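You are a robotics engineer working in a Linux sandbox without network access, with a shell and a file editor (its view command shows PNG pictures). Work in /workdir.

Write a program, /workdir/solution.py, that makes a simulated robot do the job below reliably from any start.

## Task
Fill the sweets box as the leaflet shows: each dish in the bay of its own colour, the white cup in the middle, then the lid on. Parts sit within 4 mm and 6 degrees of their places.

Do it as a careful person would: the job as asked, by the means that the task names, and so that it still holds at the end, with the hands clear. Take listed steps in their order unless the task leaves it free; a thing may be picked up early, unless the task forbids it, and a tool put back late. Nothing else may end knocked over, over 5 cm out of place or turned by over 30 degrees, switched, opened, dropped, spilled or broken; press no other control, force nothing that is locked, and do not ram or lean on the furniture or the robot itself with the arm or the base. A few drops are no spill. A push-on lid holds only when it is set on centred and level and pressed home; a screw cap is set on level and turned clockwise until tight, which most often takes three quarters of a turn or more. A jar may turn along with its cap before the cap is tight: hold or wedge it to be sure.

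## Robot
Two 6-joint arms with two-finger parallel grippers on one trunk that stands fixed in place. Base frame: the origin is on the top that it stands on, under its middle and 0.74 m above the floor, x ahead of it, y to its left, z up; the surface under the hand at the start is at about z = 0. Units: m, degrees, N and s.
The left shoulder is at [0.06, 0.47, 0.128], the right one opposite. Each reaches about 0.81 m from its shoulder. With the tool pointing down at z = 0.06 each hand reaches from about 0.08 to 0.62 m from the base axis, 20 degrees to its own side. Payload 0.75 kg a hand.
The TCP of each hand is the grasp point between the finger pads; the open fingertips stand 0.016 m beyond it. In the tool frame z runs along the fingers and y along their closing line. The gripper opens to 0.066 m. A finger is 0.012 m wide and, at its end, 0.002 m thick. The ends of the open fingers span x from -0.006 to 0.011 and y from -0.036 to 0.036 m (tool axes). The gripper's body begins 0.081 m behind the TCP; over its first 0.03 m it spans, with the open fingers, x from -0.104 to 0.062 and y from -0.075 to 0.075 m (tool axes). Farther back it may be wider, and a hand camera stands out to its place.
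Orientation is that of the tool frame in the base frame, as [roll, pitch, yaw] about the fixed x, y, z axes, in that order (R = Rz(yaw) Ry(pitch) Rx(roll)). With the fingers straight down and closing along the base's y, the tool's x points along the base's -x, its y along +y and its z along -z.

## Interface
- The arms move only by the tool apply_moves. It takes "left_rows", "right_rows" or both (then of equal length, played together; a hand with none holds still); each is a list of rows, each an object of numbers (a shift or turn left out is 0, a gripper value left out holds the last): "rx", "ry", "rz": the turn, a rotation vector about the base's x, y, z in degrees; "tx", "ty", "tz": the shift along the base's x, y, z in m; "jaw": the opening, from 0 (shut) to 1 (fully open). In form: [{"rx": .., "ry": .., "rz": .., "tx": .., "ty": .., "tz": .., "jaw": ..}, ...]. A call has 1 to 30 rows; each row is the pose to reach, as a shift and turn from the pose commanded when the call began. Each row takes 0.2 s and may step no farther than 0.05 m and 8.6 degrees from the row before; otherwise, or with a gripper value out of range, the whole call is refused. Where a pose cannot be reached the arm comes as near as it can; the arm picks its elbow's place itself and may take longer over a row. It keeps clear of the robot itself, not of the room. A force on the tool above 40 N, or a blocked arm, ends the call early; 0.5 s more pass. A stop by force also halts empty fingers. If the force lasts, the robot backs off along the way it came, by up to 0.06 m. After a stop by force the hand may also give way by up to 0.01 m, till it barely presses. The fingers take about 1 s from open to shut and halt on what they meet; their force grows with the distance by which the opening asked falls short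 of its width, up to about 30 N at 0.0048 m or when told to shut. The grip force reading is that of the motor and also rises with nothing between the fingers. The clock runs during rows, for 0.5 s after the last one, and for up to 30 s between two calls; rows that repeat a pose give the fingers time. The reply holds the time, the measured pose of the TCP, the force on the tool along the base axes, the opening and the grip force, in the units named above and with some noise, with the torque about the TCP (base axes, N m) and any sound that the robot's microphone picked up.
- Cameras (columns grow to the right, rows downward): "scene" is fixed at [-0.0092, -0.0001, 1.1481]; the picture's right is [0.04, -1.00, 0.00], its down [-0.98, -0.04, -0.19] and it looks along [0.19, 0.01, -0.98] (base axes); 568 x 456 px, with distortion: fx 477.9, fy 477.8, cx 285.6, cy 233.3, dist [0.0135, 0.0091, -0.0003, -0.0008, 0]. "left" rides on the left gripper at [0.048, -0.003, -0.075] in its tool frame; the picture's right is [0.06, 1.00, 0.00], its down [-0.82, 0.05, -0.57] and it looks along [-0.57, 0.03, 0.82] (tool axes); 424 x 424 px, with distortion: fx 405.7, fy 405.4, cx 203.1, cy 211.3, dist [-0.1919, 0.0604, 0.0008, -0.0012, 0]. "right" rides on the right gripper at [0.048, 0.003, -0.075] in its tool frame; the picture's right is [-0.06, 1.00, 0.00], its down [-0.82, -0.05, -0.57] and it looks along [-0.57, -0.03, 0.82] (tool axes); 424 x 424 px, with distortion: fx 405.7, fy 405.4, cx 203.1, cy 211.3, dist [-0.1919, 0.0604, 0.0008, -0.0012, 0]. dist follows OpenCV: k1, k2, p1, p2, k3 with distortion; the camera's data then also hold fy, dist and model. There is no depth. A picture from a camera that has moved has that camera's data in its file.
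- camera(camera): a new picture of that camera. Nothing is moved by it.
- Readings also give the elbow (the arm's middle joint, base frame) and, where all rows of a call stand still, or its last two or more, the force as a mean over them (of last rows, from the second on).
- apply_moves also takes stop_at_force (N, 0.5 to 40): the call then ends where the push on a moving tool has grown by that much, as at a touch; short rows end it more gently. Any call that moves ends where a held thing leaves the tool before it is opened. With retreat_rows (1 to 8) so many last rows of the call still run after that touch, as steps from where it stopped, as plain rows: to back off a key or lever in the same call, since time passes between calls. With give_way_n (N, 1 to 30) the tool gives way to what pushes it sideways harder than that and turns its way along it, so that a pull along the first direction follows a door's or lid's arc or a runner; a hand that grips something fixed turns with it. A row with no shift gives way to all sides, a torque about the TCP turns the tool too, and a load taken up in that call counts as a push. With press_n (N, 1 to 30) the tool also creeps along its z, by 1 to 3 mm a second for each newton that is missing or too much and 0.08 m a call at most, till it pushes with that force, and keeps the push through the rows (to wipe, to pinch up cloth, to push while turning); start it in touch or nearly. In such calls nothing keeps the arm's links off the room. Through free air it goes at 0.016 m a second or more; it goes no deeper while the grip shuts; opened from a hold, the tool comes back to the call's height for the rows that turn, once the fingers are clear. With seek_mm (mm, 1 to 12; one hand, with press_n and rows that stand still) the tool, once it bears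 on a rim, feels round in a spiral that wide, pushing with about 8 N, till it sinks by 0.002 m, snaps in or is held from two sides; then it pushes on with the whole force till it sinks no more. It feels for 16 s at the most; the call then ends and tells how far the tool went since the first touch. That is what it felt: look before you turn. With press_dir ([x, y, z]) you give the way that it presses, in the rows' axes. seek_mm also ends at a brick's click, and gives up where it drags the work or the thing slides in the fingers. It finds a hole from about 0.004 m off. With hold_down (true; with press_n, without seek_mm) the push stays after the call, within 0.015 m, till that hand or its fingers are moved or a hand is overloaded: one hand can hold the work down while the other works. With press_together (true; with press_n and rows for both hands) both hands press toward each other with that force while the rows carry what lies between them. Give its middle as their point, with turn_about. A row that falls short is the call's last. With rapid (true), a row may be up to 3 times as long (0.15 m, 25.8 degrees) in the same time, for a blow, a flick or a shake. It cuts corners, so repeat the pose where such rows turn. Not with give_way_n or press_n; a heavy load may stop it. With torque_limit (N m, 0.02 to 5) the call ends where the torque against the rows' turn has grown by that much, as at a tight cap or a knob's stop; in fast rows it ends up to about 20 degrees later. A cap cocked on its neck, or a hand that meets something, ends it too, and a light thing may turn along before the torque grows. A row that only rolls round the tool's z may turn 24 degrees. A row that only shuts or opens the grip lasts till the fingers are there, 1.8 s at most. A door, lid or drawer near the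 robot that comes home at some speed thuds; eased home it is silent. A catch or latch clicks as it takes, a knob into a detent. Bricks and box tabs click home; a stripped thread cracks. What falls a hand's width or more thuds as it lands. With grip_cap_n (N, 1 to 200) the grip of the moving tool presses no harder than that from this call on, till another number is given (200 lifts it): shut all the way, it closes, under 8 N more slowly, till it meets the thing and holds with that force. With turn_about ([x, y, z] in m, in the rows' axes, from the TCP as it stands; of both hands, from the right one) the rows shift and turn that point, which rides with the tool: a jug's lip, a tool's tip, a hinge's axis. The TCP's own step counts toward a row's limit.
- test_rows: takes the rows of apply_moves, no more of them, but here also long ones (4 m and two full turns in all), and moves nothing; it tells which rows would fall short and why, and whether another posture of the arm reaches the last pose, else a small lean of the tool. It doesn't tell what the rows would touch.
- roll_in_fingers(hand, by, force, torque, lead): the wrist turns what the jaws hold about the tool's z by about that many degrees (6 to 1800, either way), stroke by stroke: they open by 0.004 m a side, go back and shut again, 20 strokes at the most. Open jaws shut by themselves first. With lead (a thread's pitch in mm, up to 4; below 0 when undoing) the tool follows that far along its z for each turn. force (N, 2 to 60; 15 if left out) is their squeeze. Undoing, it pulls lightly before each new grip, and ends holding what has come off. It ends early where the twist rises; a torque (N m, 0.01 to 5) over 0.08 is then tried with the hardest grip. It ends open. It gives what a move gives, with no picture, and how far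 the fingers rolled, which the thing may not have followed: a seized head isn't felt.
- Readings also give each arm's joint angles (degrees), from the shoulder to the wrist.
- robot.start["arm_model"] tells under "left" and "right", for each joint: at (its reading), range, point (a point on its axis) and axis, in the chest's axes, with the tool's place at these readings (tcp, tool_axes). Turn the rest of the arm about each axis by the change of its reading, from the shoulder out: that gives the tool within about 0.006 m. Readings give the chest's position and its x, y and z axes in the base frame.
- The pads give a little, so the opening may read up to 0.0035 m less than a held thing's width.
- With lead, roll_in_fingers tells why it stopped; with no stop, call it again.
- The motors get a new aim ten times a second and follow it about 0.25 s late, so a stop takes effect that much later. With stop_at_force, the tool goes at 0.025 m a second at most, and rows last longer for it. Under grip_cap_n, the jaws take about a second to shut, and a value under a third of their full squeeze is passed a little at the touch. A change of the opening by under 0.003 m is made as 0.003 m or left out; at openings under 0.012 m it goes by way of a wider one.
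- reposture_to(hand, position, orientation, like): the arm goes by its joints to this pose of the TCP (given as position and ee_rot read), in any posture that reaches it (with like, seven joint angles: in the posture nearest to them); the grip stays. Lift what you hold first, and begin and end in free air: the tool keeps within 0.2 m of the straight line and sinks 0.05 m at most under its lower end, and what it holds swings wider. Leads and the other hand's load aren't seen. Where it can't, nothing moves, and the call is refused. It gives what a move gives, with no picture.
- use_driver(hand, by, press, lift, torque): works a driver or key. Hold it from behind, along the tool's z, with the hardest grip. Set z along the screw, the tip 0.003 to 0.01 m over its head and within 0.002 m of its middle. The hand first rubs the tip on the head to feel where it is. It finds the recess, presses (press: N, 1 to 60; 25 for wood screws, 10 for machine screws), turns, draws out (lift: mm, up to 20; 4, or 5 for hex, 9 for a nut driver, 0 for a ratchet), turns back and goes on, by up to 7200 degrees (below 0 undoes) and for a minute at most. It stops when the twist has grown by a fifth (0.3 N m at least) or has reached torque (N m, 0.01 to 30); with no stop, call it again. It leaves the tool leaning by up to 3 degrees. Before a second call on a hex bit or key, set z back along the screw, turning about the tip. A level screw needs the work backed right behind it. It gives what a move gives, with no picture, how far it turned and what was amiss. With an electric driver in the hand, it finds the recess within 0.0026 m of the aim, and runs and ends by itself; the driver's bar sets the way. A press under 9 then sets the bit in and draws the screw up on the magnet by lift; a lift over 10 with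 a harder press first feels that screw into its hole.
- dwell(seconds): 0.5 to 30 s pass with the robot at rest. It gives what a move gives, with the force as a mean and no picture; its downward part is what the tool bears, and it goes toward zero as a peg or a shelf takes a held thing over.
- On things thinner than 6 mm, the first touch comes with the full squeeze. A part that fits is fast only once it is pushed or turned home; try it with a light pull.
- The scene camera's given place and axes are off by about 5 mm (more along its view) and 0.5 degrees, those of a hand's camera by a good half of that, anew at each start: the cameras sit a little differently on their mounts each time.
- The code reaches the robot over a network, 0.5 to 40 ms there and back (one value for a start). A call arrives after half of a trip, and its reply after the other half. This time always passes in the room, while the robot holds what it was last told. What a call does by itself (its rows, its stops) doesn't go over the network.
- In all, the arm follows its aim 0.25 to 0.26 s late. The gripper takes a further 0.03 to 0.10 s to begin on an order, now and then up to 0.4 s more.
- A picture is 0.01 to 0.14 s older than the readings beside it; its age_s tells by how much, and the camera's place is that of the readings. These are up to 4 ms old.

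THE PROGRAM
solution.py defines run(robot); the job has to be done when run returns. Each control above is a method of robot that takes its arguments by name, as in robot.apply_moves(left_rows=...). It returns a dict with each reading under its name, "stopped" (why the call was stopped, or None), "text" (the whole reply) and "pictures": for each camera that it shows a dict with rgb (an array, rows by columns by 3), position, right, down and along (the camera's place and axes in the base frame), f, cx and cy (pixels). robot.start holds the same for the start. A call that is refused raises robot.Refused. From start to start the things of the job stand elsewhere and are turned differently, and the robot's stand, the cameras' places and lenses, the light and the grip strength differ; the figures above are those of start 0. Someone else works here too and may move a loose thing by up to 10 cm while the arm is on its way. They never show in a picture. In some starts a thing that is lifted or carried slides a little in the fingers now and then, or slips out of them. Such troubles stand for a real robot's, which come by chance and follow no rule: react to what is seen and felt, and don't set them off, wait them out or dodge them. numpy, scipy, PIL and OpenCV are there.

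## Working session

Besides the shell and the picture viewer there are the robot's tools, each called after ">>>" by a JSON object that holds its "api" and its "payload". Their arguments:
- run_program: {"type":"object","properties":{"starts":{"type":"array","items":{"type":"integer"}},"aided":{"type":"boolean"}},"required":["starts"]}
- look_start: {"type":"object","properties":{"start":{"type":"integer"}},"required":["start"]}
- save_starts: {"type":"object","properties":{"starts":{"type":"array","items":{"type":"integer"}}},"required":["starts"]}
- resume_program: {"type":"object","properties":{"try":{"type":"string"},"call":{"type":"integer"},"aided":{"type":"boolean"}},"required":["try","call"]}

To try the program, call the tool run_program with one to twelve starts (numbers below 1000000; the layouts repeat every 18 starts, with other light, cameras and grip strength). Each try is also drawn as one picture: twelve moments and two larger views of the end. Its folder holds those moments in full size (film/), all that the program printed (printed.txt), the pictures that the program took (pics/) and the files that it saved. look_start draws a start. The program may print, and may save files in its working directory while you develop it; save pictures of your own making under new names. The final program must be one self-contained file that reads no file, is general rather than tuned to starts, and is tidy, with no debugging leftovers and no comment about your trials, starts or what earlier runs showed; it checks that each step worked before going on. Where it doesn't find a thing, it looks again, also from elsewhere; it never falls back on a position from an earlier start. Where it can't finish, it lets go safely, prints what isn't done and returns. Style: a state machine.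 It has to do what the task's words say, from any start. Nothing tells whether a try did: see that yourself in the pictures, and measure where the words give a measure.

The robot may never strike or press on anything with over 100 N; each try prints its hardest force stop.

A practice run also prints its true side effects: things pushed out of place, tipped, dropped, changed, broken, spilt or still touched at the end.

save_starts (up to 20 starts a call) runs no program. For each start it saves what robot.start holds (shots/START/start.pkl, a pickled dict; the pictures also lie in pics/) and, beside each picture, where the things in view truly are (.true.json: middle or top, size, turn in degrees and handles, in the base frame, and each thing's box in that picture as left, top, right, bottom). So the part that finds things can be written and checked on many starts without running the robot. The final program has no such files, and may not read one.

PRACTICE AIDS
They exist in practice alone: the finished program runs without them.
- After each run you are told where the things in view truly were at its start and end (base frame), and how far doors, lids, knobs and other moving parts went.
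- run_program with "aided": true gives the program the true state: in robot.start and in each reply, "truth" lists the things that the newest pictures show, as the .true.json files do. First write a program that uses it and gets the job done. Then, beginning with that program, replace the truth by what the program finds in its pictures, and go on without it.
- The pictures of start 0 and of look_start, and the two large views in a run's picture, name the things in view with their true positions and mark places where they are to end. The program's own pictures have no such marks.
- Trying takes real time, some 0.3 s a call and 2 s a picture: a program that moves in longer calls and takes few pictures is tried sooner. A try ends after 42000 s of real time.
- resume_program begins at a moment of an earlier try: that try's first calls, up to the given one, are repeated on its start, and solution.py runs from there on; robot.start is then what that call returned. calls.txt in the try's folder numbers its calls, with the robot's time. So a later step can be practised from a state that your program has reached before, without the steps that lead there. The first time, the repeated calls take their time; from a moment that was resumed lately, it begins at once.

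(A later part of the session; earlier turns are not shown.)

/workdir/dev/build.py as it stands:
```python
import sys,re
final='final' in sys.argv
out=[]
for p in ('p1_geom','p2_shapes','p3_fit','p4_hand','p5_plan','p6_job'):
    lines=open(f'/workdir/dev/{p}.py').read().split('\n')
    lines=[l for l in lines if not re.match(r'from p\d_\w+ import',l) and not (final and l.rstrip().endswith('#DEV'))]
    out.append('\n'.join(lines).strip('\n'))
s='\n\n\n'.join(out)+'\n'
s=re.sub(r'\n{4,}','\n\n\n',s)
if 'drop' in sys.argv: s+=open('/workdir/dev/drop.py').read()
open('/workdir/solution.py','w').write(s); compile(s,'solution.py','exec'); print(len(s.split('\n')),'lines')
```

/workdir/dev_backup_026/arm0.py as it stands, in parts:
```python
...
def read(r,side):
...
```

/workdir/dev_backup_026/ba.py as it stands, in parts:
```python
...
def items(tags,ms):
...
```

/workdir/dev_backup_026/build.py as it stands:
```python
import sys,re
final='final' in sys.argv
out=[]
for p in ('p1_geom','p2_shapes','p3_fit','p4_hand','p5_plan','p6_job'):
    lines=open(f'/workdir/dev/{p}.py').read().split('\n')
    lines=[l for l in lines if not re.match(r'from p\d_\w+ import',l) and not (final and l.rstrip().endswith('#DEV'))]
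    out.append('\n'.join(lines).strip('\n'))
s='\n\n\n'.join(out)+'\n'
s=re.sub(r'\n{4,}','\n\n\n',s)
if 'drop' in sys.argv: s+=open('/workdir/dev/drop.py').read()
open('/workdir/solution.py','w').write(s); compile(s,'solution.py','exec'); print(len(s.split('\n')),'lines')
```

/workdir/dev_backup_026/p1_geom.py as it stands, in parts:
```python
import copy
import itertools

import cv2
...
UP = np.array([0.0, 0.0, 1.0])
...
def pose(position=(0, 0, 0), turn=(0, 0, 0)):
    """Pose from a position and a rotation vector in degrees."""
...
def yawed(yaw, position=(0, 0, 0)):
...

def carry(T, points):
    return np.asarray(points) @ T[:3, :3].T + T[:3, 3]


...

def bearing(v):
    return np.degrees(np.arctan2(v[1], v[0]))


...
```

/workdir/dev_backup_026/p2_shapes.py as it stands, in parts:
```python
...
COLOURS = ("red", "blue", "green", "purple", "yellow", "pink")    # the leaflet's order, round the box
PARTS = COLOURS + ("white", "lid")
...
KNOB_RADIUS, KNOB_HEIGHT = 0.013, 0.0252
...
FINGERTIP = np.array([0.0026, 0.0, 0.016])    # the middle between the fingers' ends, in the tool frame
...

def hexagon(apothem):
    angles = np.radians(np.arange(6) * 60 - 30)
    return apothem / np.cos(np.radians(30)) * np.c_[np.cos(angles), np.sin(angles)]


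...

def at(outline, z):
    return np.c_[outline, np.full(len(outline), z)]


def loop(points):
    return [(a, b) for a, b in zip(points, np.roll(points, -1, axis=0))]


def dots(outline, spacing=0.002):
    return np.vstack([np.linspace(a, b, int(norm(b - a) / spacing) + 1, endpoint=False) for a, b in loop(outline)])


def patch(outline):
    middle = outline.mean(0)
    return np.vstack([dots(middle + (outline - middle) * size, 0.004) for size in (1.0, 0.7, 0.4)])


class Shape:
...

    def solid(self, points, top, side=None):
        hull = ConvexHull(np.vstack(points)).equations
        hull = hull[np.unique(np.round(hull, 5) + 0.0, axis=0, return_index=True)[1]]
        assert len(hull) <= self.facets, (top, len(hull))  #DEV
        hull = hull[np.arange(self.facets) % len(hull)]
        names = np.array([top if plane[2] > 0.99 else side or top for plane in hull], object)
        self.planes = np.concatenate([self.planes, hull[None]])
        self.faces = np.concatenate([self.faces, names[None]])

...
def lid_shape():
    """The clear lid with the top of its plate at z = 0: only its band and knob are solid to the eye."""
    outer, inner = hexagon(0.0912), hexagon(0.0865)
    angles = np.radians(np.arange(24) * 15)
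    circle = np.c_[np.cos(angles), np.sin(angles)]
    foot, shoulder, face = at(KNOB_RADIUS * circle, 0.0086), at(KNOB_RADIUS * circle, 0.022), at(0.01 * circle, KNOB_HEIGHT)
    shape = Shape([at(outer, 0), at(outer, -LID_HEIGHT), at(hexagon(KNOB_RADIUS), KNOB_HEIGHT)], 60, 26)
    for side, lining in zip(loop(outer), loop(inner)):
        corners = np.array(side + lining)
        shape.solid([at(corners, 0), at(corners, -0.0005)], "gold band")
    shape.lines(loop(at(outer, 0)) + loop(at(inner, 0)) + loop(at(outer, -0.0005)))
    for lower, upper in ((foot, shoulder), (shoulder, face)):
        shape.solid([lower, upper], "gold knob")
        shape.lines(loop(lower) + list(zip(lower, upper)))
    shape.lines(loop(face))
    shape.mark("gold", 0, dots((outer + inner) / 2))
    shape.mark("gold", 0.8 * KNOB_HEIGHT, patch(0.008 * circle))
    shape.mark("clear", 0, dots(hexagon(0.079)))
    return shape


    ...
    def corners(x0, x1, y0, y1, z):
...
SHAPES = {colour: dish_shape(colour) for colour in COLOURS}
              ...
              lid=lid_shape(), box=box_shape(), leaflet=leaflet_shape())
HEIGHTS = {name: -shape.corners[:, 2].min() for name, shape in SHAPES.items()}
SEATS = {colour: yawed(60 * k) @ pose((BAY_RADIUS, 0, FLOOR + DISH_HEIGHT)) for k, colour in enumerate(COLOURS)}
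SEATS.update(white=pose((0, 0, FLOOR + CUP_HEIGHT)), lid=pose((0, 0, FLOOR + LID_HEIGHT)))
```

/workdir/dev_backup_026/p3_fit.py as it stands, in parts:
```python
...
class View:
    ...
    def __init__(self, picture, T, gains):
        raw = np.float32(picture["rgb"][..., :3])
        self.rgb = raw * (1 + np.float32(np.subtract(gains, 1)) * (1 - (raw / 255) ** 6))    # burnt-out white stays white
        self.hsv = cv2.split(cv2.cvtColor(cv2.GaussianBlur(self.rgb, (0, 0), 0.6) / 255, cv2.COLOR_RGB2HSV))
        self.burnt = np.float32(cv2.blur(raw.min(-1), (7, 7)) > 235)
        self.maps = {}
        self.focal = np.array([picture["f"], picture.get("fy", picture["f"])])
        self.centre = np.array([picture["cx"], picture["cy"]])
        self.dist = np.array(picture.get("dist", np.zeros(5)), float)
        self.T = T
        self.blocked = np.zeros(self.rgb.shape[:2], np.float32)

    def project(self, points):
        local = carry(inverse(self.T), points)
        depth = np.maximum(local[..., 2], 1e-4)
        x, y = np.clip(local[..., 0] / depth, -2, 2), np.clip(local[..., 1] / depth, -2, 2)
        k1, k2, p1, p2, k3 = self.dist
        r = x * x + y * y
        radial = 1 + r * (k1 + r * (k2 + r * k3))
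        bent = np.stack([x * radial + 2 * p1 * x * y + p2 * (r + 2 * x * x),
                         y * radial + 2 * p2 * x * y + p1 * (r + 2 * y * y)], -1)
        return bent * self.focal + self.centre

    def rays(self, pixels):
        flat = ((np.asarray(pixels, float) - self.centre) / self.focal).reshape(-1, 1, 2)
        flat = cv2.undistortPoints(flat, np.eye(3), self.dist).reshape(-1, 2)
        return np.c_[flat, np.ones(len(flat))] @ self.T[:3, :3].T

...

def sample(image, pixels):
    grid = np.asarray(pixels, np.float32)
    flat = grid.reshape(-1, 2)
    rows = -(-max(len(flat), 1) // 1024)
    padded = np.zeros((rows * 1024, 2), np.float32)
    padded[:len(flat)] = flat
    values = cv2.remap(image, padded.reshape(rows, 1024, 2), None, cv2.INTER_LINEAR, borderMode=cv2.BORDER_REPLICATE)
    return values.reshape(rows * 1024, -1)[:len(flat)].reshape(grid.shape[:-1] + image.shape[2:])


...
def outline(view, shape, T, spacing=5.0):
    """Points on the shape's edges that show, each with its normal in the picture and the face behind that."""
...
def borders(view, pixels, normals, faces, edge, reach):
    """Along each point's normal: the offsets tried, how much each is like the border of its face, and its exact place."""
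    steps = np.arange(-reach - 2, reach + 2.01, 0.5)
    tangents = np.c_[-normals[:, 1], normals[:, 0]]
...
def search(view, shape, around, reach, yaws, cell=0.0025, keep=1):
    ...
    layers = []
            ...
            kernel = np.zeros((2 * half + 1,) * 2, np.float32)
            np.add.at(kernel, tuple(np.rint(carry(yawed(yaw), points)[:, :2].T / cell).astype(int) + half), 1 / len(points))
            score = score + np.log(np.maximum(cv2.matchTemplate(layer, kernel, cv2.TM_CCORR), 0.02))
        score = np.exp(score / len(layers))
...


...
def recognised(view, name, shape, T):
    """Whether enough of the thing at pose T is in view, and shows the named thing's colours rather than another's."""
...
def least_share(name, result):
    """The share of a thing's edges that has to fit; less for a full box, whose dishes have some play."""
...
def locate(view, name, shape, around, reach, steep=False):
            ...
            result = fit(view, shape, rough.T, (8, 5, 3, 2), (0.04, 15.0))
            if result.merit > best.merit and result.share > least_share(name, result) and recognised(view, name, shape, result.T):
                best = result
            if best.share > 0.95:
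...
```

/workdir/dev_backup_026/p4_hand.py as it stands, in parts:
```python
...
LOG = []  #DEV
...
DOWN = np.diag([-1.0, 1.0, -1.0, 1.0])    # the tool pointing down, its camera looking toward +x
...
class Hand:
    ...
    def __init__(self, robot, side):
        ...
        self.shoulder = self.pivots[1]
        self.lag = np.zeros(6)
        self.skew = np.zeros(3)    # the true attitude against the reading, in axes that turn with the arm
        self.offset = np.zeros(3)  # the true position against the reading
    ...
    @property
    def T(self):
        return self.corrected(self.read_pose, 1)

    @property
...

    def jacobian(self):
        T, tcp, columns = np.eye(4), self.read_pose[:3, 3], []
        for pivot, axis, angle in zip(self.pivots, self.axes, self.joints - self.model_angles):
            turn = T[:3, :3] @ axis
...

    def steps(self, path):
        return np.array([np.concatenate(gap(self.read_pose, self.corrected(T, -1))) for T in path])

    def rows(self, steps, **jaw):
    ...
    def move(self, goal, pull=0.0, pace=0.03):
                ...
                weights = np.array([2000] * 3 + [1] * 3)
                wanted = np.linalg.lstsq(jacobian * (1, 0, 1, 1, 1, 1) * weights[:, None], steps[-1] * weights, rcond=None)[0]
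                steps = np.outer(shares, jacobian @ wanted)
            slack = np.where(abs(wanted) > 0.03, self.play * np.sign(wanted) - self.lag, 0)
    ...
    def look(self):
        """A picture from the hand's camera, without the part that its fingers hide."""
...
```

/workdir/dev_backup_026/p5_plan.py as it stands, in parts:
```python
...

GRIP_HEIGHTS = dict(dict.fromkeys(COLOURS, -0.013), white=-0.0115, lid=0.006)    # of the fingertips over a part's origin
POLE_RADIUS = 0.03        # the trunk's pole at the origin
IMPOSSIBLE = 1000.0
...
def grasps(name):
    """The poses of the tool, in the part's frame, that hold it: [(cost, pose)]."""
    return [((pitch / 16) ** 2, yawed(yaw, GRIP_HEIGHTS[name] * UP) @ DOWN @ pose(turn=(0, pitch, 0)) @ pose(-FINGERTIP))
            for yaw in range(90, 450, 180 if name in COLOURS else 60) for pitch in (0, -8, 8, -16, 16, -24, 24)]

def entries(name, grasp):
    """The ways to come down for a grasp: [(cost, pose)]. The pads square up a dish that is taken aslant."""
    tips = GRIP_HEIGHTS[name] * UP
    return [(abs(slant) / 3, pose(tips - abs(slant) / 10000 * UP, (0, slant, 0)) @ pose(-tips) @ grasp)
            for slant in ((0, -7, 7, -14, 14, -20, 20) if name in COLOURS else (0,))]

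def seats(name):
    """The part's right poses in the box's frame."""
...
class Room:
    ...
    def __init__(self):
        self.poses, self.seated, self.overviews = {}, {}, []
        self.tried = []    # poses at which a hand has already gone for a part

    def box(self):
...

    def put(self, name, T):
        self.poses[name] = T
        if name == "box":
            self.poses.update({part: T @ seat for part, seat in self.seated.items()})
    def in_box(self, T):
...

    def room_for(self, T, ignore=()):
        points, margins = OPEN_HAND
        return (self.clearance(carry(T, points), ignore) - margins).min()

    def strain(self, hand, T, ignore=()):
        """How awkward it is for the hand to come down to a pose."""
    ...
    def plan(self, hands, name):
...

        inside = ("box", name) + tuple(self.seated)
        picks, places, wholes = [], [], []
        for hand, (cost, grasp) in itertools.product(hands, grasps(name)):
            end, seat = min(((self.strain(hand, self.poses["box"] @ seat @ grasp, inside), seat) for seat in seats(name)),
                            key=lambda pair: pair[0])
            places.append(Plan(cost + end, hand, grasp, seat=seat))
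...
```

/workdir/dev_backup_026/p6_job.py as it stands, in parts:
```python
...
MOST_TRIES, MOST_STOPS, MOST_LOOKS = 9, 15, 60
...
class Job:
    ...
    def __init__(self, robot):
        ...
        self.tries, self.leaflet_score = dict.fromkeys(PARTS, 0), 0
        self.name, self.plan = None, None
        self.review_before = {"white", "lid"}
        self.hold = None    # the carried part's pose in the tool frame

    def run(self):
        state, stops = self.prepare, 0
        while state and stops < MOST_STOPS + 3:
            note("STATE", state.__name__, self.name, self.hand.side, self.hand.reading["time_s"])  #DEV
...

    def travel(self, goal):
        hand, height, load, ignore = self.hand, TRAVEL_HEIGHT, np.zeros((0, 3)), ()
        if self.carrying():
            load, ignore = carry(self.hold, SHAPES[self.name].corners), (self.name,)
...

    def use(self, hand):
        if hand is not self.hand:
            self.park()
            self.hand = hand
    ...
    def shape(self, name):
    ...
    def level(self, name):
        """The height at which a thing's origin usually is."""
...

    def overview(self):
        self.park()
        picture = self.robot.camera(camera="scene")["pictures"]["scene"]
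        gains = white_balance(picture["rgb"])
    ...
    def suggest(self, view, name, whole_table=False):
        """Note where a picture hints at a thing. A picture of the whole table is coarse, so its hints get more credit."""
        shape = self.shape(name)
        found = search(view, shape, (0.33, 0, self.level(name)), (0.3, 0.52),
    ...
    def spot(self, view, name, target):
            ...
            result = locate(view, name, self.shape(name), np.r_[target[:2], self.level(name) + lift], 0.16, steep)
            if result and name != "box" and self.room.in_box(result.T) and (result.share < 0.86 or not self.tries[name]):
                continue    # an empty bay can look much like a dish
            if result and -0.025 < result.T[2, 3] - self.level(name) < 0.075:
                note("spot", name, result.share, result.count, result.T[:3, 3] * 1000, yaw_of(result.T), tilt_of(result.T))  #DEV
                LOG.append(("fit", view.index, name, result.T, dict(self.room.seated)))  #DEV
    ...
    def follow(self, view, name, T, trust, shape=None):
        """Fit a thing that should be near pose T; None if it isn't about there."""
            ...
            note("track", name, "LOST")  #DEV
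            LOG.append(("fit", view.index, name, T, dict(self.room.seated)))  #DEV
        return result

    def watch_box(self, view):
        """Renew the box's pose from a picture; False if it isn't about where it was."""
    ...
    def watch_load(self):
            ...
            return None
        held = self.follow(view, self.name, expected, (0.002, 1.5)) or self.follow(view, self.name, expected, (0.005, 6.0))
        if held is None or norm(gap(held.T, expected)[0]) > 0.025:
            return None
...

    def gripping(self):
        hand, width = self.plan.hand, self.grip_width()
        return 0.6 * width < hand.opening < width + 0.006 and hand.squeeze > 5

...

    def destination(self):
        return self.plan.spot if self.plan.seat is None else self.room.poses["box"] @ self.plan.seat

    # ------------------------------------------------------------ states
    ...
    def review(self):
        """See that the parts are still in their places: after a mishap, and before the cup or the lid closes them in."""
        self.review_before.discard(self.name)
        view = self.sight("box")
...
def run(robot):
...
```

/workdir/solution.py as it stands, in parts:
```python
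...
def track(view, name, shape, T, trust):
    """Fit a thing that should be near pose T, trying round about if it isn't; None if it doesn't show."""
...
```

```bash
cd /workdir/dev; python - <<'E'
def edit(name, pairs):
    s=open(name).read()
    for old,new in pairs:
        assert s.count(old)==1,(name,s.count(old),old)
        s=s.replace(old,new)
    open(name,'w').write(s)

edit('p1_geom.py',[
('''import copy
import itertools
''','''"""Fill the sweets box: six dishes into the bays of their colours, the white cup into the middle, then the lid on.

The things are found by fitting their shapes to the cameras' pictures. As the arms are soft and their readings inexact,
each move near a thing is corrected by the hand's camera, which sees the held part and the box in one picture.

The job is a state machine (class Job):

    prepare -> survey -> align -> take_stock -> choose -> ... -> finish
    for each part:  choose -> preview -> approach -> grip -> deliver -> lower -> set_down -> inspect -> choose
    where needed:   review, find, find_box, recover, put_aside

A part that no one hand can both take and seat is handed on by way of a free spot on the table.
Lengths are in m, angles in degrees.
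"""
import copy
import itertools
'''),
('''def carry(T, points):
''','''def carry(T, points):
    """Points given in the frame of pose T, in the outer frame."""
'''),
('''def bearing(v):
''','''def bearing(v):
    """A vector's direction seen from above, from +x toward +y."""
'''),
])

edit('p2_shapes.py',[
('''def hexagon(apothem):
''','''def hexagon(apothem):
    """The corners of a hexagon with a side facing +x."""
'''),
('''def at(outline, z):
''','''def at(outline, z):
    """A flat outline at a height."""
'''),
('''def loop(points):
    return [(a, b) for a, b in zip(points, np.roll(points, -1, axis=0))]
''','''def loop(points):
    """The sides of a closed outline."""
    return list(zip(points, np.roll(points, -1, axis=0)))
'''),
('''def dots(outline, spacing=0.002):
''','''def dots(outline, spacing=0.002):
    """Points along an outline."""
'''),
('''def patch(outline):
''','''def patch(outline):
    """Points spread over the inside of an outline."""
'''),
('''    def solid(self, points, top, side=None):
''','''    def solid(self, points, top, side=None):
        """Add the hull of the points, with names for its top and its other faces."""
'''),
('''    foot, shoulder, face = at(KNOB_RADIUS * circle, 0.0086), at(KNOB_RADIUS * circle, 0.022), at(0.01 * circle, KNOB_HEIGHT)
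''','''    foot, shoulder = at(KNOB_RADIUS * circle, 0.0086), at(KNOB_RADIUS * circle, 0.022)
    face = at(0.01 * circle, KNOB_HEIGHT)
'''),
('''HEIGHTS = {name: -shape.corners[:, 2].min() for name, shape in SHAPES.items()}
''','''HEIGHTS = {name: -shape.corners[:, 2].min() for name, shape in SHAPES.items()}    # of its origin over its bottom
'''),
])

edit('p3_fit.py',[
('''        self.rgb = raw * (1 + np.float32(np.subtract(gains, 1)) * (1 - (raw / 255) ** 6))    # burnt-out white stays white
''','''        unburnt = 1 - (raw / 255) ** 6    # burnt-out white is to stay white
        self.rgb = raw * (1 + np.float32(np.subtract(gains, 1)) * unburnt)
'''),
('''    def project(self, points):
''','''    def project(self, points):
        """The pixels at which points show."""
'''),
('''    def rays(self, pixels):
''','''    def rays(self, pixels):
        """The directions in which pixels look."""
'''),
('''def sample(image, pixels):
''','''def sample(image, pixels):
    """An image's values at any array of places, between its pixels too."""
'''),
('''    """Along each point's normal: the offsets tried, how much each is like the border of its face, and its exact place."""
''','''    """Along each point's normal: the offsets tried, how like its face's border each is, and the exact places."""
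'''),
('''            np.add.at(kernel, tuple(np.rint(carry(yawed(yaw), points)[:, :2].T / cell).astype(int) + half), 1 / len(points))
''','''            cells = np.rint(carry(yawed(yaw), points)[:, :2].T / cell).astype(int) + half
            np.add.at(kernel, tuple(cells), 1 / len(points))
'''),
('''            if result.merit > best.merit and result.share > least_share(name, result) and recognised(view, name, shape, result.T):
''','''            better = result.merit > best.merit and result.share > least_share(name, result)
            if better and recognised(view, name, shape, result.T):
'''),
])

edit('p4_hand.py',[
('''        self.lag = np.zeros(6)
''','''        self.lag = np.zeros(6)     # where each joint stands within its play
'''),
('''    def T(self):
''','''    def T(self):
        """The tool's pose, as truly as it is known."""
'''),
('''    def jacobian(self):
''','''    def jacobian(self):
        """The tool's shift and turn for a degree of each joint."""
'''),
('''    def steps(self, path):
''','''    def steps(self, path):
        """The shifts and turns from the present pose to those of a path."""
'''),
('''                wanted = np.linalg.lstsq(jacobian * (1, 0, 1, 1, 1, 1) * weights[:, None], steps[-1] * weights, rcond=None)[0]
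''','''                others = jacobian * (1, 0, 1, 1, 1, 1)
                wanted = np.linalg.lstsq(others * weights[:, None], steps[-1] * weights, rcond=None)[0]
'''),
])

edit('p5_plan.py',[
('''GRIP_HEIGHTS = dict(dict.fromkeys(COLOURS, -0.013), white=-0.0115, lid=0.006)    # of the fingertips over a part's origin
''','''GRIP_HEIGHTS = dict(dict.fromkeys(COLOURS, -0.013), white=-0.0115, lid=0.006)    # fingertips over a part's origin
'''),
('''    return [((pitch / 16) ** 2, yawed(yaw, GRIP_HEIGHTS[name] * UP) @ DOWN @ pose(turn=(0, pitch, 0)) @ pose(-FINGERTIP))
''','''    tips = GRIP_HEIGHTS[name] * UP
    return [((pitch / 16) ** 2, yawed(yaw, tips) @ DOWN @ pose(turn=(0, pitch, 0)) @ pose(-FINGERTIP))
'''),
('''        self.poses, self.seated, self.overviews = {}, {}, []
        self.tried = []    # poses at which a hand has already gone for a part
''','''        self.poses = {}        # of each thing, as last seen
        self.seated = {}       # of the parts that are in their places, in the box's frame
        self.overviews = []    # pictures that tell where the table is bare
        self.tried = []        # poses at which a hand has already gone for a part
'''),
('''    def put(self, name, T):
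''','''    def put(self, name, T):
        """Note a thing's pose; the box takes its seated parts along."""
'''),
('''    def room_for(self, T, ignore=()):
''','''    def room_for(self, T, ignore=()):
        """How much room an open hand has to spare at a pose."""
'''),
('''        inside = ("box", name) + tuple(self.seated)
''','''        box, inside = self.poses["box"], ("box", name) + tuple(self.seated)
'''),
('''            end, seat = min(((self.strain(hand, self.poses["box"] @ seat @ grasp, inside), seat) for seat in seats(name)),
''','''            end, seat = min(((self.strain(hand, box @ seat @ grasp, inside), seat) for seat in seats(name)),
'''),
])

edit('p6_job.py',[
('''        """Note where a picture hints at a thing. A picture of the whole table is coarse, so its hints get more credit."""
''','''        """Note where a picture hints at a thing. One of the whole table is coarse, so its hints get more credit."""
'''),
('''            if result and name != "box" and self.room.in_box(result.T) and (result.share < 0.86 or not self.tries[name]):
                continue    # an empty bay can look much like a dish
            if result and -0.025 < result.T[2, 3] - self.level(name) < 0.075:
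''','''            if result is None:
                continue
            if name in PARTS and self.room.in_box(result.T) and (result.share < 0.86 or not self.tries[name]):
                continue    # an empty bay can look much like a dish
            if -0.025 < result.T[2, 3] - self.level(name) < 0.075:
'''),
('''        held = self.follow(view, self.name, expected, (0.002, 1.5)) or self.follow(view, self.name, expected, (0.005, 6.0))
''','''        held = (self.follow(view, self.name, expected, (0.002, 1.5))
                or self.follow(view, self.name, expected, (0.005, 6.0)))
'''),
('''        """See that the parts are still in their places: after a mishap, and before the cup or the lid closes them in."""
''','''        """See that the parts are still in their places: after a mishap, and before the cup or the lid goes on."""
'''),
('''    def travel(self, goal):
''','''    def travel(self, goal):
        """Go up, across and down to a pose, clear of the things on the table."""
'''),
('''    def use(self, hand):
''','''    def use(self, hand):
        """Work on with this hand; the other one gets out of its way first."""
'''),
('''    def overview(self):
''','''    def overview(self):
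        """A picture from the scene camera, with the hands out of the way."""
'''),
('''    def gripping(self):
''','''    def gripping(self):
        """Whether the fingers squeeze something as wide as the part."""
'''),
('''    def destination(self):
''','''    def destination(self):
        """The pose at which the part is to be let go."""
'''),
('''        self.name, self.plan = None, None
        self.review_before = {"white", "lid"}
        self.hold = None    # the carried part's pose in the tool frame
''','''        self.name, self.plan = None, None    # the part in work, and how it is to be moved
        self.hold = None                     # the carried part's pose in the tool frame
        self.review_before = {"white", "lid"}
'''),
('''    def run(self):
        state, stops''','''    def run(self):
        """Go from state to state. A move that is stopped or refused leads to `recover`."""
        state, stops'''),
])
E
python build.py final; awk 'length>120{print FILENAME":"FNR": "length}' ../solution.py; sed -n '/^# -* the job, as a state machine/,/# -* looking/p' ../solution.py; grep -n -A8 "def follow" ../solution.py; tail -12 ../solution.py
```

```text
1570 lines
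# ---------------------------------------------------------------- the job, as a state machine

MOST_TRIES, MOST_STOPS, MOST_LOOKS = 9, 15, 60
LOOK_DISTANCE = 0.28
TRAVEL_HEIGHT = 0.125
CARRY_CLEARANCE = 0.06    # of a carried part's bottom over the table
HOVER = 0.05              # of a part over its place, before it is lowered
TOUCH, FIRM = 12, 20      # N: readings of the push that mean contact, and as much as a part is given
SWEEP = [(x, y, 0.03) for x in (0.14, 0.32, 0.5) for y in np.linspace(-0.42, 0.42, 6)]


def title(name):
    return {"white": "the white cup", "lid": "the lid", "box": "the box"}.get(name, f"the {name} dish")


class Job:
    """Each state is a method that does one step, checks it and returns the next state."""

    def __init__(self, robot):
        self.robot, self.room = robot, Room()
        self.hands = [Hand(robot, side) for side in ("left", "right")]
        self.hand = self.hands[0]
        self.hints = {name: {} for name in ("box",) + PARTS}    # places where a thing may be, and how likely each is
        self.tries, self.leaflet_score = dict.fromkeys(PARTS, 0), 0
        self.name, self.plan = None, None    # the part in work, and how it is to be moved
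        self.hold = None                     # the carried part's pose in the tool frame
        self.review_before = {"white", "lid"}

    def run(self):
        """Go from state to state. A move that is stopped or refused leads to `recover`."""
        state, stops = self.prepare, 0
        while state and stops < MOST_STOPS + 3:
            try:
                state = state()
            except (Stopped, self.robot.Refused) as trouble:
                print(f"Interrupted in step '{state.__name__}': {trouble}")
                stops += 1
                state = self.finish if stops >= MOST_STOPS else self.recover if self.plan else state
        undone = [title(name) for name in PARTS if name not in self.room.seated]
        print("Not in place: " + ", ".join(undone) if undone else "The box is filled and its lid is on.")

    # ------------------------------------------------------------ getting about

    def travel(self, goal):
        """Go up, across and down to a pose, clear of the things on the table."""
        hand, height, load, ignore = self.hand, TRAVEL_HEIGHT, np.zeros((0, 3)), ()
        if self.carrying():
            load, ignore = carry(self.hold, SHAPES[self.name].corners), (self.name,)
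            height = CARRY_CLEARANCE + goal[2, 3] - carry(goal, load)[:, 2].min()
        height, pull = self.room.route(hand, goal, height, load, ignore)
        hand.rise(height)
        hand.move(shifted(goal, max(height - goal[2, 3], 0) * UP), pull)
        if goal[2, 3] < height - 0.005:
            hand.move(goal, pace=0.02)

    def carrying(self):
        return self.hold is not None and self.hand is self.plan.hand

    def park(self):
        hand = self.hand
        home = hand.from_polar([12 * np.sign(hand.shoulder[1]), 0.21, 0.24, 0, 0, 0, 0])
        if norm(gap(hand.T, home)[0]) > 0.03:
            self.travel(home)

    def use(self, hand):
        """Work on with this hand; the other one gets out of its way first."""
        if hand is not self.hand:
            self.park()
            self.hand = hand

    def open_hand(self):
        if self.hand.opening < FULL_OPENING - 0.003:
            self.hand.set_jaw(FULL_OPENING)

    def put_down(self, height):
        """Go down in small steps till the part stands, with its origin at about that height; let go and back off."""
        hand, stalls = self.hand, 0
        for _ in range(60):
            before, above = hand.T, (hand.T @ self.hold)[2, 3] - height
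            limit, patience = (FIRM, 7) if above > 0.003 else (TOUCH, 4)
            if hand.push > limit or stalls >= patience or above < -0.012:
                break
            hand.move(shifted(before, -0.003 * UP))
            stalls = stalls + 1 if hand.T[2, 3] > before[2, 3] - 0.001 else 0
        self.room.put(self.name, hand.T @ self.hold)
        self.hold = None
        hand.ease()
        hand.set_jaw(self.grip_width() + 0.011)
        hand.rise(hand.T[2, 3] + 0.032)

    # ------------------------------------------------------------ looking
1279:    def follow(self, view, name, T, trust, shape=None):
1280-        """Fit a thing that should be near pose T; None if it isn't about there."""
1281-        result = track(view, name, shape or self.shape(name), T, trust)
1282-        return result
1283-
1284-    def watch_box(self, view):
1285-        """Renew the box's pose from a picture; False if it isn't about where it was."""
1286-        view, T = self.uncluttered(view), self.room.poses["box"]
1287-        if self.carrying():
        return self.set_down

    def finish(self):
        """Put down anything that is still held and take the hand away."""
        if self.hold is not None:
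            self.use(self.plan.hand)
            self.put_down(HEIGHTS[self.name])
        self.park()


def run(robot):
    Job(robot).run()
```

```bash
cd /workdir/dev; python - <<'E'
def edit(name, pairs):
    s=open(name).read()
    for old,new in pairs:
        assert s.count(old)==1,(name,s.count(old),old)
        s=s.replace(old,new)
    open(name,'w').write(s)
edit('p6_job.py',[
('''        result = track(view, name, shape or self.shape(name), T, trust)
''','''        result = track(view, name, shape or self.shape(name), T, trust)  #DEV
'''),
('''            LOG.append(("fit", view.index, name, T, dict(self.room.seated)))  #DEV
        return result
''','''            LOG.append(("fit", view.index, name, T, dict(self.room.seated)))  #DEV
        return result  #DEV
        return track(view, name, shape or self.shape(name), T, trust)
'''),
('''{"white": "the white cup", "lid": "the lid", "box": "the box"}''','''{"white": "the white cup", "lid": "the lid"}'''),
('''                state = self.finish if stops >= MOST_STOPS else self.recover if self.plan else state
''','''                if stops >= MOST_STOPS:
                    state = self.finish
                elif self.plan and state != self.finish:
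                    state = self.recover
'''),
('''        for _ in range(60):
            before, above''','''        for _ in range(90):
            before, above'''),
])
E
python build.py final; cp ../solution.py /workdir/final_candidate_a.py; python build.py
```

```text
1572 lines
1624 lines
```

>>> {"api": "run_program", "payload": {"starts": [72,73,74,75,76,77,78,79,80,81]}}

```text
start 72: the program ran to its end; ended at 677 s after 490 calls; force stops 0; side effects: none; picture: runs/027_start72/film.png
truly, at the start (base frame, m): lacquer sweets box middle [0.323, -0.035, 0.01], turned -88.0 degrees; candied coconut dish middle [0.125, 0.288, 0.015], turned -54.0 degrees; candied ginger dish middle [0.121, 0.142, 0.015], turned -93.0 degrees; candied kumquat dish middle [0.405, 0.188, 0.025], turned 90.0 degrees; candied lotus seed dish middle [0.284, 0.409, 0.02], turned -20.0 degrees; candied tamarind dish middle [0.427, 0.322, 0.025], turned 68.0 degrees; candied winter melon dish middle [0.266, 0.219, 0.025], turned -158.0 degrees; melon seed cup middle [0.408, -0.207, 0.032], turned 98.0 degrees; sweets box lid middle [0.31, -0.415, 0.05], turned -176.0 degrees; sweet dish board middle [0.325, 0.25, 0.005], turned -90.0 degrees; sweets lid board middle [0.302, -0.325, 0.005], turned -82.0 degrees; sweets box leaflet middle [0.615, 0.011, 0.133], turned -91.0 degrees
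truly, at the end (base frame, m): lacquer sweets box middle [0.32, -0.033, 0.01], turned -89.0 degrees; candied coconut dish middle [0.377, -0.034, 0.021], turned -89.0 degrees; candied ginger dish middle [0.348, 0.015, 0.021], turned -30.0 degrees; candied kumquat dish middle [0.292, 0.016, 0.021], turned 31.0 degrees; candied lotus seed dish middle [0.263, -0.034, 0.021], turned 91.0 degrees; candied tamarind dish middle [0.292, -0.082, 0.021], turned 150.0 degrees; candied winter melon dish middle [0.35, -0.081, 0.021], turned -149.0 degrees; melon seed cup middle [0.321, -0.033, 0.028], turned 91.0 degrees; sweets box lid middle [0.321, -0.032, 0.046], turned -149.0 degrees; sweets lid board middle [0.302, -0.325, 0.005], turned -82.0 degrees; sweet dish board middle [0.325, 0.25, 0.005], turned -90.0 degrees
Interrupted in step 'grip': stopped in row 6 (left hand): the held thing left the tool; the commanded pose is now the measured one
Interrupted in step 'deliver': stopped in row 4 (right hand): the held thing left the tool; the commanded pose is now the measured one
The box is filled and its lid is on.
tries [2, 1, 1, 3, 1, 2, 2, 1] t 677.4

start 73: the program ran to its end; ended at 534 s after 377 calls; force stops 0; side effects: none; picture: runs/027_start73/film.png
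truly, at the start (base frame, m): lacquer sweets box middle [0.308, -0.067, 0.01], turned -89.0 degrees; candied coconut dish middle [0.275, 0.104, 0.025], turned 18.0 degrees; candied ginger dish middle [0.209, 0.286, 0.021], turned -50.0 degrees; candied kumquat dish middle [0.499, 0.204, 0.025], turned -9.0 degrees; candied lotus seed dish middle [0.359, 0.364, 0.019], turned -158.0 degrees; candied tamarind dish middle [0.35, 0.24, 0.025], turned -40.0 degrees; candied winter melon dish middle [0.174, 0.13, 0.015], turned 75.0 degrees; melon seed cup middle [0.5, -0.083, 0.022], turned 179.0 degrees; sweets box lid middle [0.418, -0.434, 0.049], turned -176.0 degrees; sweet dish board middle [0.375, 0.2, 0.005], turned -90.0 degrees; sweets box leaflet middle [0.645, -0.096, 0.133], turned -91.0 degrees; sweets lid board middle [0.337, -0.338, 0.005], turned -87.0 degrees
truly, at the end (base frame, m): lacquer sweets box middle [0.312, -0.068, 0.01], turned -89.0 degrees; candied coconut dish middle [0.368, -0.068, 0.021], turned -89.0 degrees; candied ginger dish middle [0.341, -0.02, 0.021], turned -30.0 degrees; candied kumquat dish middle [0.283, -0.02, 0.021], turned 31.0 degrees; candied lotus seed dish middle [0.257, -0.07, 0.021], turned 91.0 degrees; candied tamarind dish middle [0.285, -0.118, 0.021], turned 151.0 degrees; candied winter melon dish middle [0.34, -0.117, 0.021], turned -149.0 degrees; melon seed cup middle [0.313, -0.069, 0.028], turned 151.0 degrees; sweets box lid middle [0.313, -0.068, 0.046], turned -149.0 degrees; sweets lid board middle [0.337, -0.338, 0.005], turned -87.0 degrees; sweet dish board middle [0.375, 0.2, 0.005], turned -90.0 degrees
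The box is filled and its lid is on.
tries [1, 1, 1, 1, 1, 2, 1, 1] t 534.3

start 74: the program ran to its end; ended at 689 s after 205 calls; force stops 0; side effects: none; picture: runs/027_start74/film.png
truly, at the start (base frame, m): lacquer sweets box middle [0.358, -0.061, 0.01], turned -94.0 degrees; candied coconut dish middle [0.257, 0.12, 0.025], turned -80.0 degrees; candied ginger dish middle [0.215, 0.318, 0.023], turned 20.0 degrees; candied kumquat dish middle [0.445, 0.299, 0.025], turned 76.0 degrees; candied lotus seed dish middle [0.36, 0.336, 0.025], turned -94.0 degrees; candied tamarind dish middle [0.546, 0.206, 0.022], turned -178.0 degrees; candied winter melon dish middle [0.169, 0.116, 0.015], turned -85.0 degrees; melon seed cup middle [0.189, -0.36, 0.026], turned -93.0 degrees; sweets box lid middle [0.39, -0.29, 0.05], turned 1.0 degrees; sweet dish board middle [0.376, 0.206, 0.005], turned -90.0 degrees; sweets lid board middle [0.364, -0.336, 0.005], turned -86.0 degrees; sweets box leaflet middle [0.659, -0.084, 0.133], turned -91.0 degrees
truly, at the end (base frame, m): lacquer sweets box middle [0.358, -0.061, 0.01], turned -94.0 degrees; candied coconut dish middle [0.328, -0.016, 0.035], turned -28.0 degrees; candied ginger dish middle [0.215, 0.318, 0.023], turned 20.0 degrees; candied kumquat dish middle [0.445, 0.299, 0.025], turned 76.0 degrees; candied lotus seed dish middle [0.36, 0.336, 0.025], turned -94.0 degrees; candied tamarind dish middle [0.546, 0.206, 0.022], turned -178.0 degrees; candied winter melon dish middle [0.169, 0.116, 0.015], turned -85.0 degrees; melon seed cup middle [0.189, -0.36, 0.026], turned -93.0 degrees; sweets box lid middle [0.39, -0.29, 0.05], turned 1.0 degrees; sweets lid board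 middle [0.364, -0.336, 0.005], turned -86.0 degrees; sweet dish board middle [0.376, 0.206, 0.005], turned -90.0 degrees
Interrupted in step 'deliver': stopped in row 11 (right hand): the held thing left the tool; the commanded pose is now the measured one
Not in place: the red dish, the blue dish, the green dish, the purple dish, the yellow dish, the pink dish, the white cup, the lid
tries [1, 0, 0, 0, 0, 0, 0, 0] t 688.5

start 75: the program ran to its end; ended at 514 s after 371 calls; force stops 0; side effects: none; picture: runs/027_start75/film.png
truly, at the start (base frame, m): lacquer sweets box middle [0.353, -0.057, 0.01], turned -92.0 degrees; candied coconut dish middle [0.2, 0.15, 0.02], turned 98.0 degrees; candied ginger dish middle [0.373, 0.256, 0.025], turned 5.0 degrees; candied kumquat dish middle [0.316, 0.141, 0.025], turned -166.0 degrees; candied lotus seed dish middle [0.474, 0.373, 0.022], turned -56.0 degrees; candied tamarind dish middle [0.29, 0.373, 0.02], turned -16.0 degrees; candied winter melon dish middle [0.167, -0.006, 0.015], turned -167.0 degrees; melon seed cup middle [0.201, -0.238, 0.027], turned 152.0 degrees; sweets box lid middle [0.425, -0.34, 0.05], turned -90.0 degrees; sweet dish board middle [0.368, 0.218, 0.005], turned -87.0 degrees; sweets lid board middle [0.375, -0.34, 0.005], turned -90.0 degrees; sweets box leaflet middle [0.65, -0.074, 0.133], turned -92.0 degrees
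truly, at the end (base frame, m): lacquer sweets box middle [0.355, -0.059, 0.01], turned -91.0 degrees; candied coconut dish middle [0.412, -0.062, 0.021], turned -91.0 degrees; candied ginger dish middle [0.384, -0.012, 0.021], turned -31.0 degrees; candied kumquat dish middle [0.329, -0.011, 0.021], turned 28.0 degrees; candied lotus seed dish middle [0.3, -0.058, 0.021], turned 89.0 degrees; candied tamarind dish middle [0.327, -0.107, 0.021], turned 149.0 degrees; candied winter melon dish middle [0.383, -0.108, 0.021], turned -151.0 degrees; melon seed cup middle [0.355, -0.059, 0.028], turned 149.0 degrees; sweets box lid middle [0.356, -0.058, 0.046], turned -91.0 degrees; sweets lid board middle [0.375, -0.34, 0.005], turned -90.0 degrees; sweet dish board middle [0.368, 0.218, 0.005], turned -87.0 degrees
The box is filled and its lid is on.
tries [1, 1, 1, 1, 1, 1, 1, 1] t 513.5

start 76: the program ran to its end; ended at 709 s after 486 calls; force stops 0; side effects: none; picture: runs/027_start76/film.png
truly, at the start (base frame, m): lacquer sweets box middle [0.327, -0.061, 0.01], turned -87.0 degrees; candied coconut dish middle [0.163, 0.008, 0.015], turned -127.0 degrees; candied ginger dish middle [0.448, 0.266, 0.025], turned 78.0 degrees; candied kumquat dish middle [0.479, 0.078, 0.023], turned 78.0 degrees; candied lotus seed dish middle [0.337, 0.312, 0.025], turned -21.0 degrees; candied tamarind dish middle [0.547, 0.285, 0.02], turned 50.0 degrees; candied winter melon dish middle [0.313, 0.138, 0.025], turned 16.0 degrees; melon seed cup middle [0.249, -0.358, 0.032], turned -118.0 degrees; sweets box lid middle [0.42, -0.331, 0.05], turned -88.0 degrees; sweet dish board middle [0.373, 0.219, 0.005], turned -90.0 degrees; sweets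 box leaflet middle [0.65, -0.064, 0.133], turned -92.0 degrees; sweets lid board middle [0.37, -0.333, 0.005], turned -88.0 degrees
truly, at the end (base frame, m): lacquer sweets box middle [0.322, -0.061, 0.01], turned -86.0 degrees; candied coconut dish middle [0.377, -0.056, 0.021], turned -86.0 degrees; candied ginger dish middle [0.347, -0.011, 0.021], turned -26.0 degrees; candied kumquat dish middle [0.289, -0.015, 0.021], turned 34.0 degrees; candied lotus seed dish middle [0.267, -0.064, 0.021], turned 94.0 degrees; candied tamarind dish middle [0.297, -0.112, 0.021], turned 154.0 degrees; candied winter melon dish middle [0.353, -0.106, 0.021], turned -146.0 degrees; melon seed cup middle [0.321, -0.061, 0.028], turned -146.0 degrees; sweets box lid middle [0.323, -0.06, 0.046], turned -86.0 degrees; sweets lid board middle [0.37, -0.333, 0.005], turned -88.0 degrees; sweet dish board middle [0.373, 0.219, 0.005], turned -90.0 degrees
The box is filled and its lid is on.
tries [1, 1, 2, 2, 2, 2, 1, 1] t 708.7

start 77: the program ran to its end; ended at 566 s after 423 calls; force stops 0; side effects: none; picture: runs/027_start77/film.png
truly, at the start (base frame, m): lacquer sweets box middle [0.276, -0.051, 0.01], turned -83.0 degrees; candied coconut dish middle [0.496, 0.258, 0.022], turned -17.0 degrees; candied ginger dish middle [0.245, 0.335, 0.025], turned -49.0 degrees; candied kumquat dish middle [0.444, -0.026, 0.015], turned -80.0 degrees; candied lotus seed dish middle [0.368, 0.206, 0.025], turned -6.0 degrees; candied tamarind dish middle [0.217, 0.219, 0.025], turned 15.0 degrees; candied winter melon dish middle [0.422, 0.403, 0.02], turned -173.0 degrees; melon seed cup middle [0.171, -0.348, 0.032], turned 70.0 degrees; sweets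 box lid middle [0.349, -0.392, 0.05], turned -106.0 degrees; sweet dish board middle [0.325, 0.25, 0.005], turned -90.0 degrees; sweets box leaflet middle [0.596, -0.042, 0.133], turned -88.0 degrees; sweets lid board middle [0.312, -0.321, 0.005], turned -89.0 degrees
truly, at the end (base frame, m): lacquer sweets box middle [0.275, -0.054, 0.01], turned -84.0 degrees; candied coconut dish middle [0.33, -0.048, 0.021], turned -84.0 degrees; candied ginger dish middle [0.299, -0.003, 0.021], turned -24.0 degrees; candied kumquat dish middle [0.242, -0.009, 0.021], turned 36.0 degrees; candied lotus seed dish middle [0.219, -0.06, 0.021], turned 96.0 degrees; candied tamarind dish middle [0.254, -0.107, 0.021], turned 156.0 degrees; candied winter melon dish middle [0.308, -0.1, 0.021], turned -144.0 degrees; melon seed cup middle [0.276, -0.054, 0.028], turned 36.0 degrees; sweets box lid middle [0.275, -0.054, 0.046], turned -23.0 degrees; sweets lid board middle [0.312, -0.321, 0.005], turned -89.0 degrees; sweet dish board middle [0.325, 0.25, 0.005], turned -90.0 degrees
The box is filled and its lid is on.
tries [1, 1, 1, 1, 1, 2, 1, 1] t 565.7

start 78: the program ran to its end; ended at 725 s after 491 calls; force stops 0; side effects: none; picture: runs/027_start78/film.png
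truly, at the start (base frame, m): lacquer sweets box middle [0.316, -0.073, 0.01], turned -89.0 degrees; candied coconut dish middle [0.238, 0.098, 0.025], turned 167.0 degrees; candied ginger dish middle [0.223, 0.356, 0.02], turned 164.0 degrees; candied kumquat dish middle [0.416, 0.201, 0.025], turned -76.0 degrees; candied lotus seed dish middle [0.349, 0.337, 0.024], turned 108.0 degrees; candied tamarind dish middle [0.453, 0.345, 0.023], turned -34.0 degrees; candied winter melon dish middle [0.135, 0.075, 0.015], turned 104.0 degrees; melon seed cup middle [0.225, -0.274, 0.032], turned -20.0 degrees; sweets box lid middle [0.367, -0.353, 0.05], turned -88.0 degrees; sweet dish board middle [0.325, 0.2, 0.005], turned -90.0 degrees; sweets box leaflet middle [0.601, -0.043, 0.133], turned -90.0 degrees; sweets lid board middle [0.317, -0.354, 0.005], turned -88.0 degrees
truly, at the end (base frame, m): lacquer sweets box middle [0.318, -0.073, 0.01], turned -89.0 degrees; candied coconut dish middle [0.373, -0.073, 0.021], turned -89.0 degrees; candied ginger dish middle [0.346, -0.025, 0.021], turned -29.0 degrees; candied kumquat dish middle [0.289, -0.025, 0.021], turned 31.0 degrees; candied lotus seed dish middle [0.263, -0.073, 0.021], turned 91.0 degrees; candied tamarind dish middle [0.29, -0.122, 0.021], turned 151.0 degrees; candied winter melon dish middle [0.347, -0.121, 0.021], turned -150.0 degrees; melon seed cup middle [0.319, -0.072, 0.028], turned -29.0 degrees; sweets box lid middle [0.32, -0.072, 0.046], turned -89.0 degrees; sweets lid board middle [0.317, -0.354, 0.005], turned -88.0 degrees; sweet dish board middle [0.325, 0.2, 0.005], turned -90.0 degrees
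Interrupted in step 'grip': stopped in row 6 (left hand): the held thing left the tool; the commanded pose is now the measured one
Interrupted in step 'deliver': stopped in row 5 (right hand): the held thing left the tool; the commanded pose is now the measured one
Interrupted in step 'deliver': stopped in row 7 (right hand): the held thing left the tool; the commanded pose is now the measured one
The box is filled and its lid is on.
tries [1, 1, 1, 1, 3, 3, 1, 2] t 724.5

start 79: the program ran to its end; ended at 578 s after 417 calls; force stops 0; side effects: none; picture: runs/027_start79/film.png
truly, at the start (base frame, m): lacquer sweets box middle [0.329, -0.06, 0.01], turned -95.0 degrees; candied coconut dish middle [0.472, 0.134, 0.025], turned -106.0 degrees; candied ginger dish middle [0.368, 0.122, 0.025], turned 61.0 degrees; candied kumquat dish middle [0.479, -0.05, 0.015], turned -82.0 degrees; candied lotus seed dish middle [0.181, 0.237, 0.019], turned -49.0 degrees; candied tamarind dish middle [0.457, 0.306, 0.025], turned 156.0 degrees; candied winter melon dish middle [0.231, 0.36, 0.021], turned 1.0 degrees; melon seed cup middle [0.162, -0.284, 0.022], turned -54.0 degrees; sweets box lid middle [0.393, -0.402, 0.05], turned 91.0 degrees; sweet dish board middle [0.368, 0.213, 0.005], turned -91.0 degrees; sweets lid board middle [0.36, -0.362, 0.005], turned -83.0 degrees; sweets box leaflet middle [0.664, -0.051, 0.133], turned -90.0 degrees
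truly, at the end (base frame, m): lacquer sweets box middle [0.33, -0.065, 0.01], turned -93.0 degrees; candied coconut dish middle [0.386, -0.068, 0.021], turned -92.0 degrees; candied ginger dish middle [0.361, -0.019, 0.021], turned -33.0 degrees; candied kumquat dish middle [0.305, -0.015, 0.021], turned 26.0 degrees; candied lotus seed dish middle [0.275, -0.063, 0.021], turned 87.0 degrees; candied tamarind dish middle [0.301, -0.111, 0.021], turned 147.0 degrees; candied winter melon dish middle [0.356, -0.114, 0.021], turned -153.0 degrees; melon seed cup middle [0.331, -0.065, 0.028], turned -93.0 degrees; sweets box lid middle [0.332, -0.064, 0.046], turned 87.0 degrees; sweets lid board middle [0.36, -0.362, 0.005], turned -83.0 degrees; sweet dish board middle [0.368, 0.213, 0.005], turned -91.0 degrees
The box is filled and its lid is on.
tries [2, 1, 1, 1, 2, 2, 1, 1] t 578.4

start 80: the program ran to its end; ended at 514 s after 361 calls; force stops 0; side effects: none; picture: runs/027_start80/film.png
truly, at the start (base frame, m): lacquer sweets box middle [0.335, -0.07, 0.01], turned -90.0 degrees; candied coconut dish middle [0.23, 0.261, 0.025], turned 163.0 degrees; candied ginger dish middle [0.193, 0.072, 0.015], turned 84.0 degrees; candied kumquat dish middle [0.261, 0.166, 0.025], turned -174.0 degrees; candied lotus seed dish middle [0.357, 0.258, 0.025], turned 92.0 degrees; candied tamarind dish middle [0.484, 0.273, 0.025], turned 148.0 degrees; candied winter melon dish middle [0.187, -0.141, 0.015], turned 69.0 degrees; melon seed cup middle [0.196, -0.295, 0.027], turned -39.0 degrees; sweets box lid middle [0.415, -0.34, 0.05], turned -90.0 degrees; sweet dish board middle [0.37, 0.196, 0.005], turned -88.0 degrees; sweets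 lid board middle [0.365, -0.339, 0.005], turned -90.0 degrees; sweets box leaflet middle [0.653, -0.095, 0.133], turned -91.0 degrees
truly, at the end (base frame, m): lacquer sweets box middle [0.34, -0.07, 0.01], turned -92.0 degrees; candied coconut dish middle [0.396, -0.072, 0.021], turned -91.0 degrees; candied ginger dish middle [0.37, -0.021, 0.021], turned -32.0 degrees; candied kumquat dish middle [0.314, -0.021, 0.021], turned 28.0 degrees; candied lotus seed dish middle [0.285, -0.069, 0.021], turned 88.0 degrees; candied tamarind dish middle [0.312, -0.119, 0.021], turned 148.0 degrees; candied winter melon dish middle [0.368, -0.118, 0.021], turned -151.0 degrees; melon seed cup middle [0.341, -0.07, 0.028], turned -92.0 degrees; sweets box lid middle [0.341, -0.068, 0.046], turned -91.0 degrees; sweets lid board middle [0.365, -0.339, 0.005], turned -90.0 degrees; sweet dish board middle [0.37, 0.196, 0.005], turned -88.0 degrees
The box is filled and its lid is on.
tries [1, 1, 1, 1, 1, 1, 1, 1] t 513.6

start 81: the program ran to its end; ended at 622 s after 512 calls; force stops 0; side effects: none; picture: runs/027_start81/film.png
truly, at the start (base frame, m): lacquer sweets box middle [0.274, -0.036, 0.01], turned -87.0 degrees; candied coconut dish middle [0.272, 0.152, 0.025], turned -28.0 degrees; candied ginger dish middle [0.48, 0.352, 0.024], turned -139.0 degrees; candied kumquat dish middle [0.434, -0.013, 0.015], turned 75.0 degrees; candied lotus seed dish middle [0.35, 0.408, 0.015], turned 57.0 degrees; candied tamarind dish middle [0.121, 0.208, 0.015], turned 109.0 degrees; candied winter melon dish middle [0.185, 0.365, 0.025], turned -136.0 degrees; melon seed cup middle [0.181, -0.304, 0.032], turned -78.0 degrees; sweets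 box lid middle [0.37, -0.422, 0.05], turned 163.0 degrees; sweet dish board middle [0.325, 0.25, 0.005], turned -90.0 degrees; sweets box leaflet middle [0.6, -0.012, 0.133], turned -87.0 degrees; sweets lid board middle [0.315, -0.323, 0.005], turned -89.0 degrees
truly, at the end (base frame, m): lacquer sweets box middle [0.275, -0.037, 0.01], turned -87.0 degrees; candied coconut dish middle [0.332, -0.035, 0.021], turned -87.0 degrees; candied ginger dish middle [0.301, 0.013, 0.021], turned -27.0 degrees; candied kumquat dish middle [0.246, 0.01, 0.021], turned 34.0 degrees; candied lotus seed dish middle [0.22, -0.04, 0.021], turned 93.0 degrees; candied tamarind dish middle [0.248, -0.087, 0.021], turned 153.0 degrees; candied winter melon dish middle [0.307, -0.084, 0.021], turned -146.0 degrees; melon seed cup middle [0.275, -0.036, 0.028], turned -87.0 degrees; sweets box lid middle [0.276, -0.037, 0.046], turned -147.0 degrees; sweets lid board middle [0.315, -0.323, 0.005], turned -89.0 degrees; sweet dish board middle [0.325, 0.25, 0.005], turned -90.0 degrees; cake box leaflet middle [0.03, -0.851, 0.133], turned 0.0 degrees
Interrupted in step 'deliver': stopped in row 3 (left hand): the held thing left the tool; the commanded pose is now the measured one
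The box is filled and its lid is on.
tries [2, 2, 1, 1, 1, 2, 1, 1] t 622.4
```

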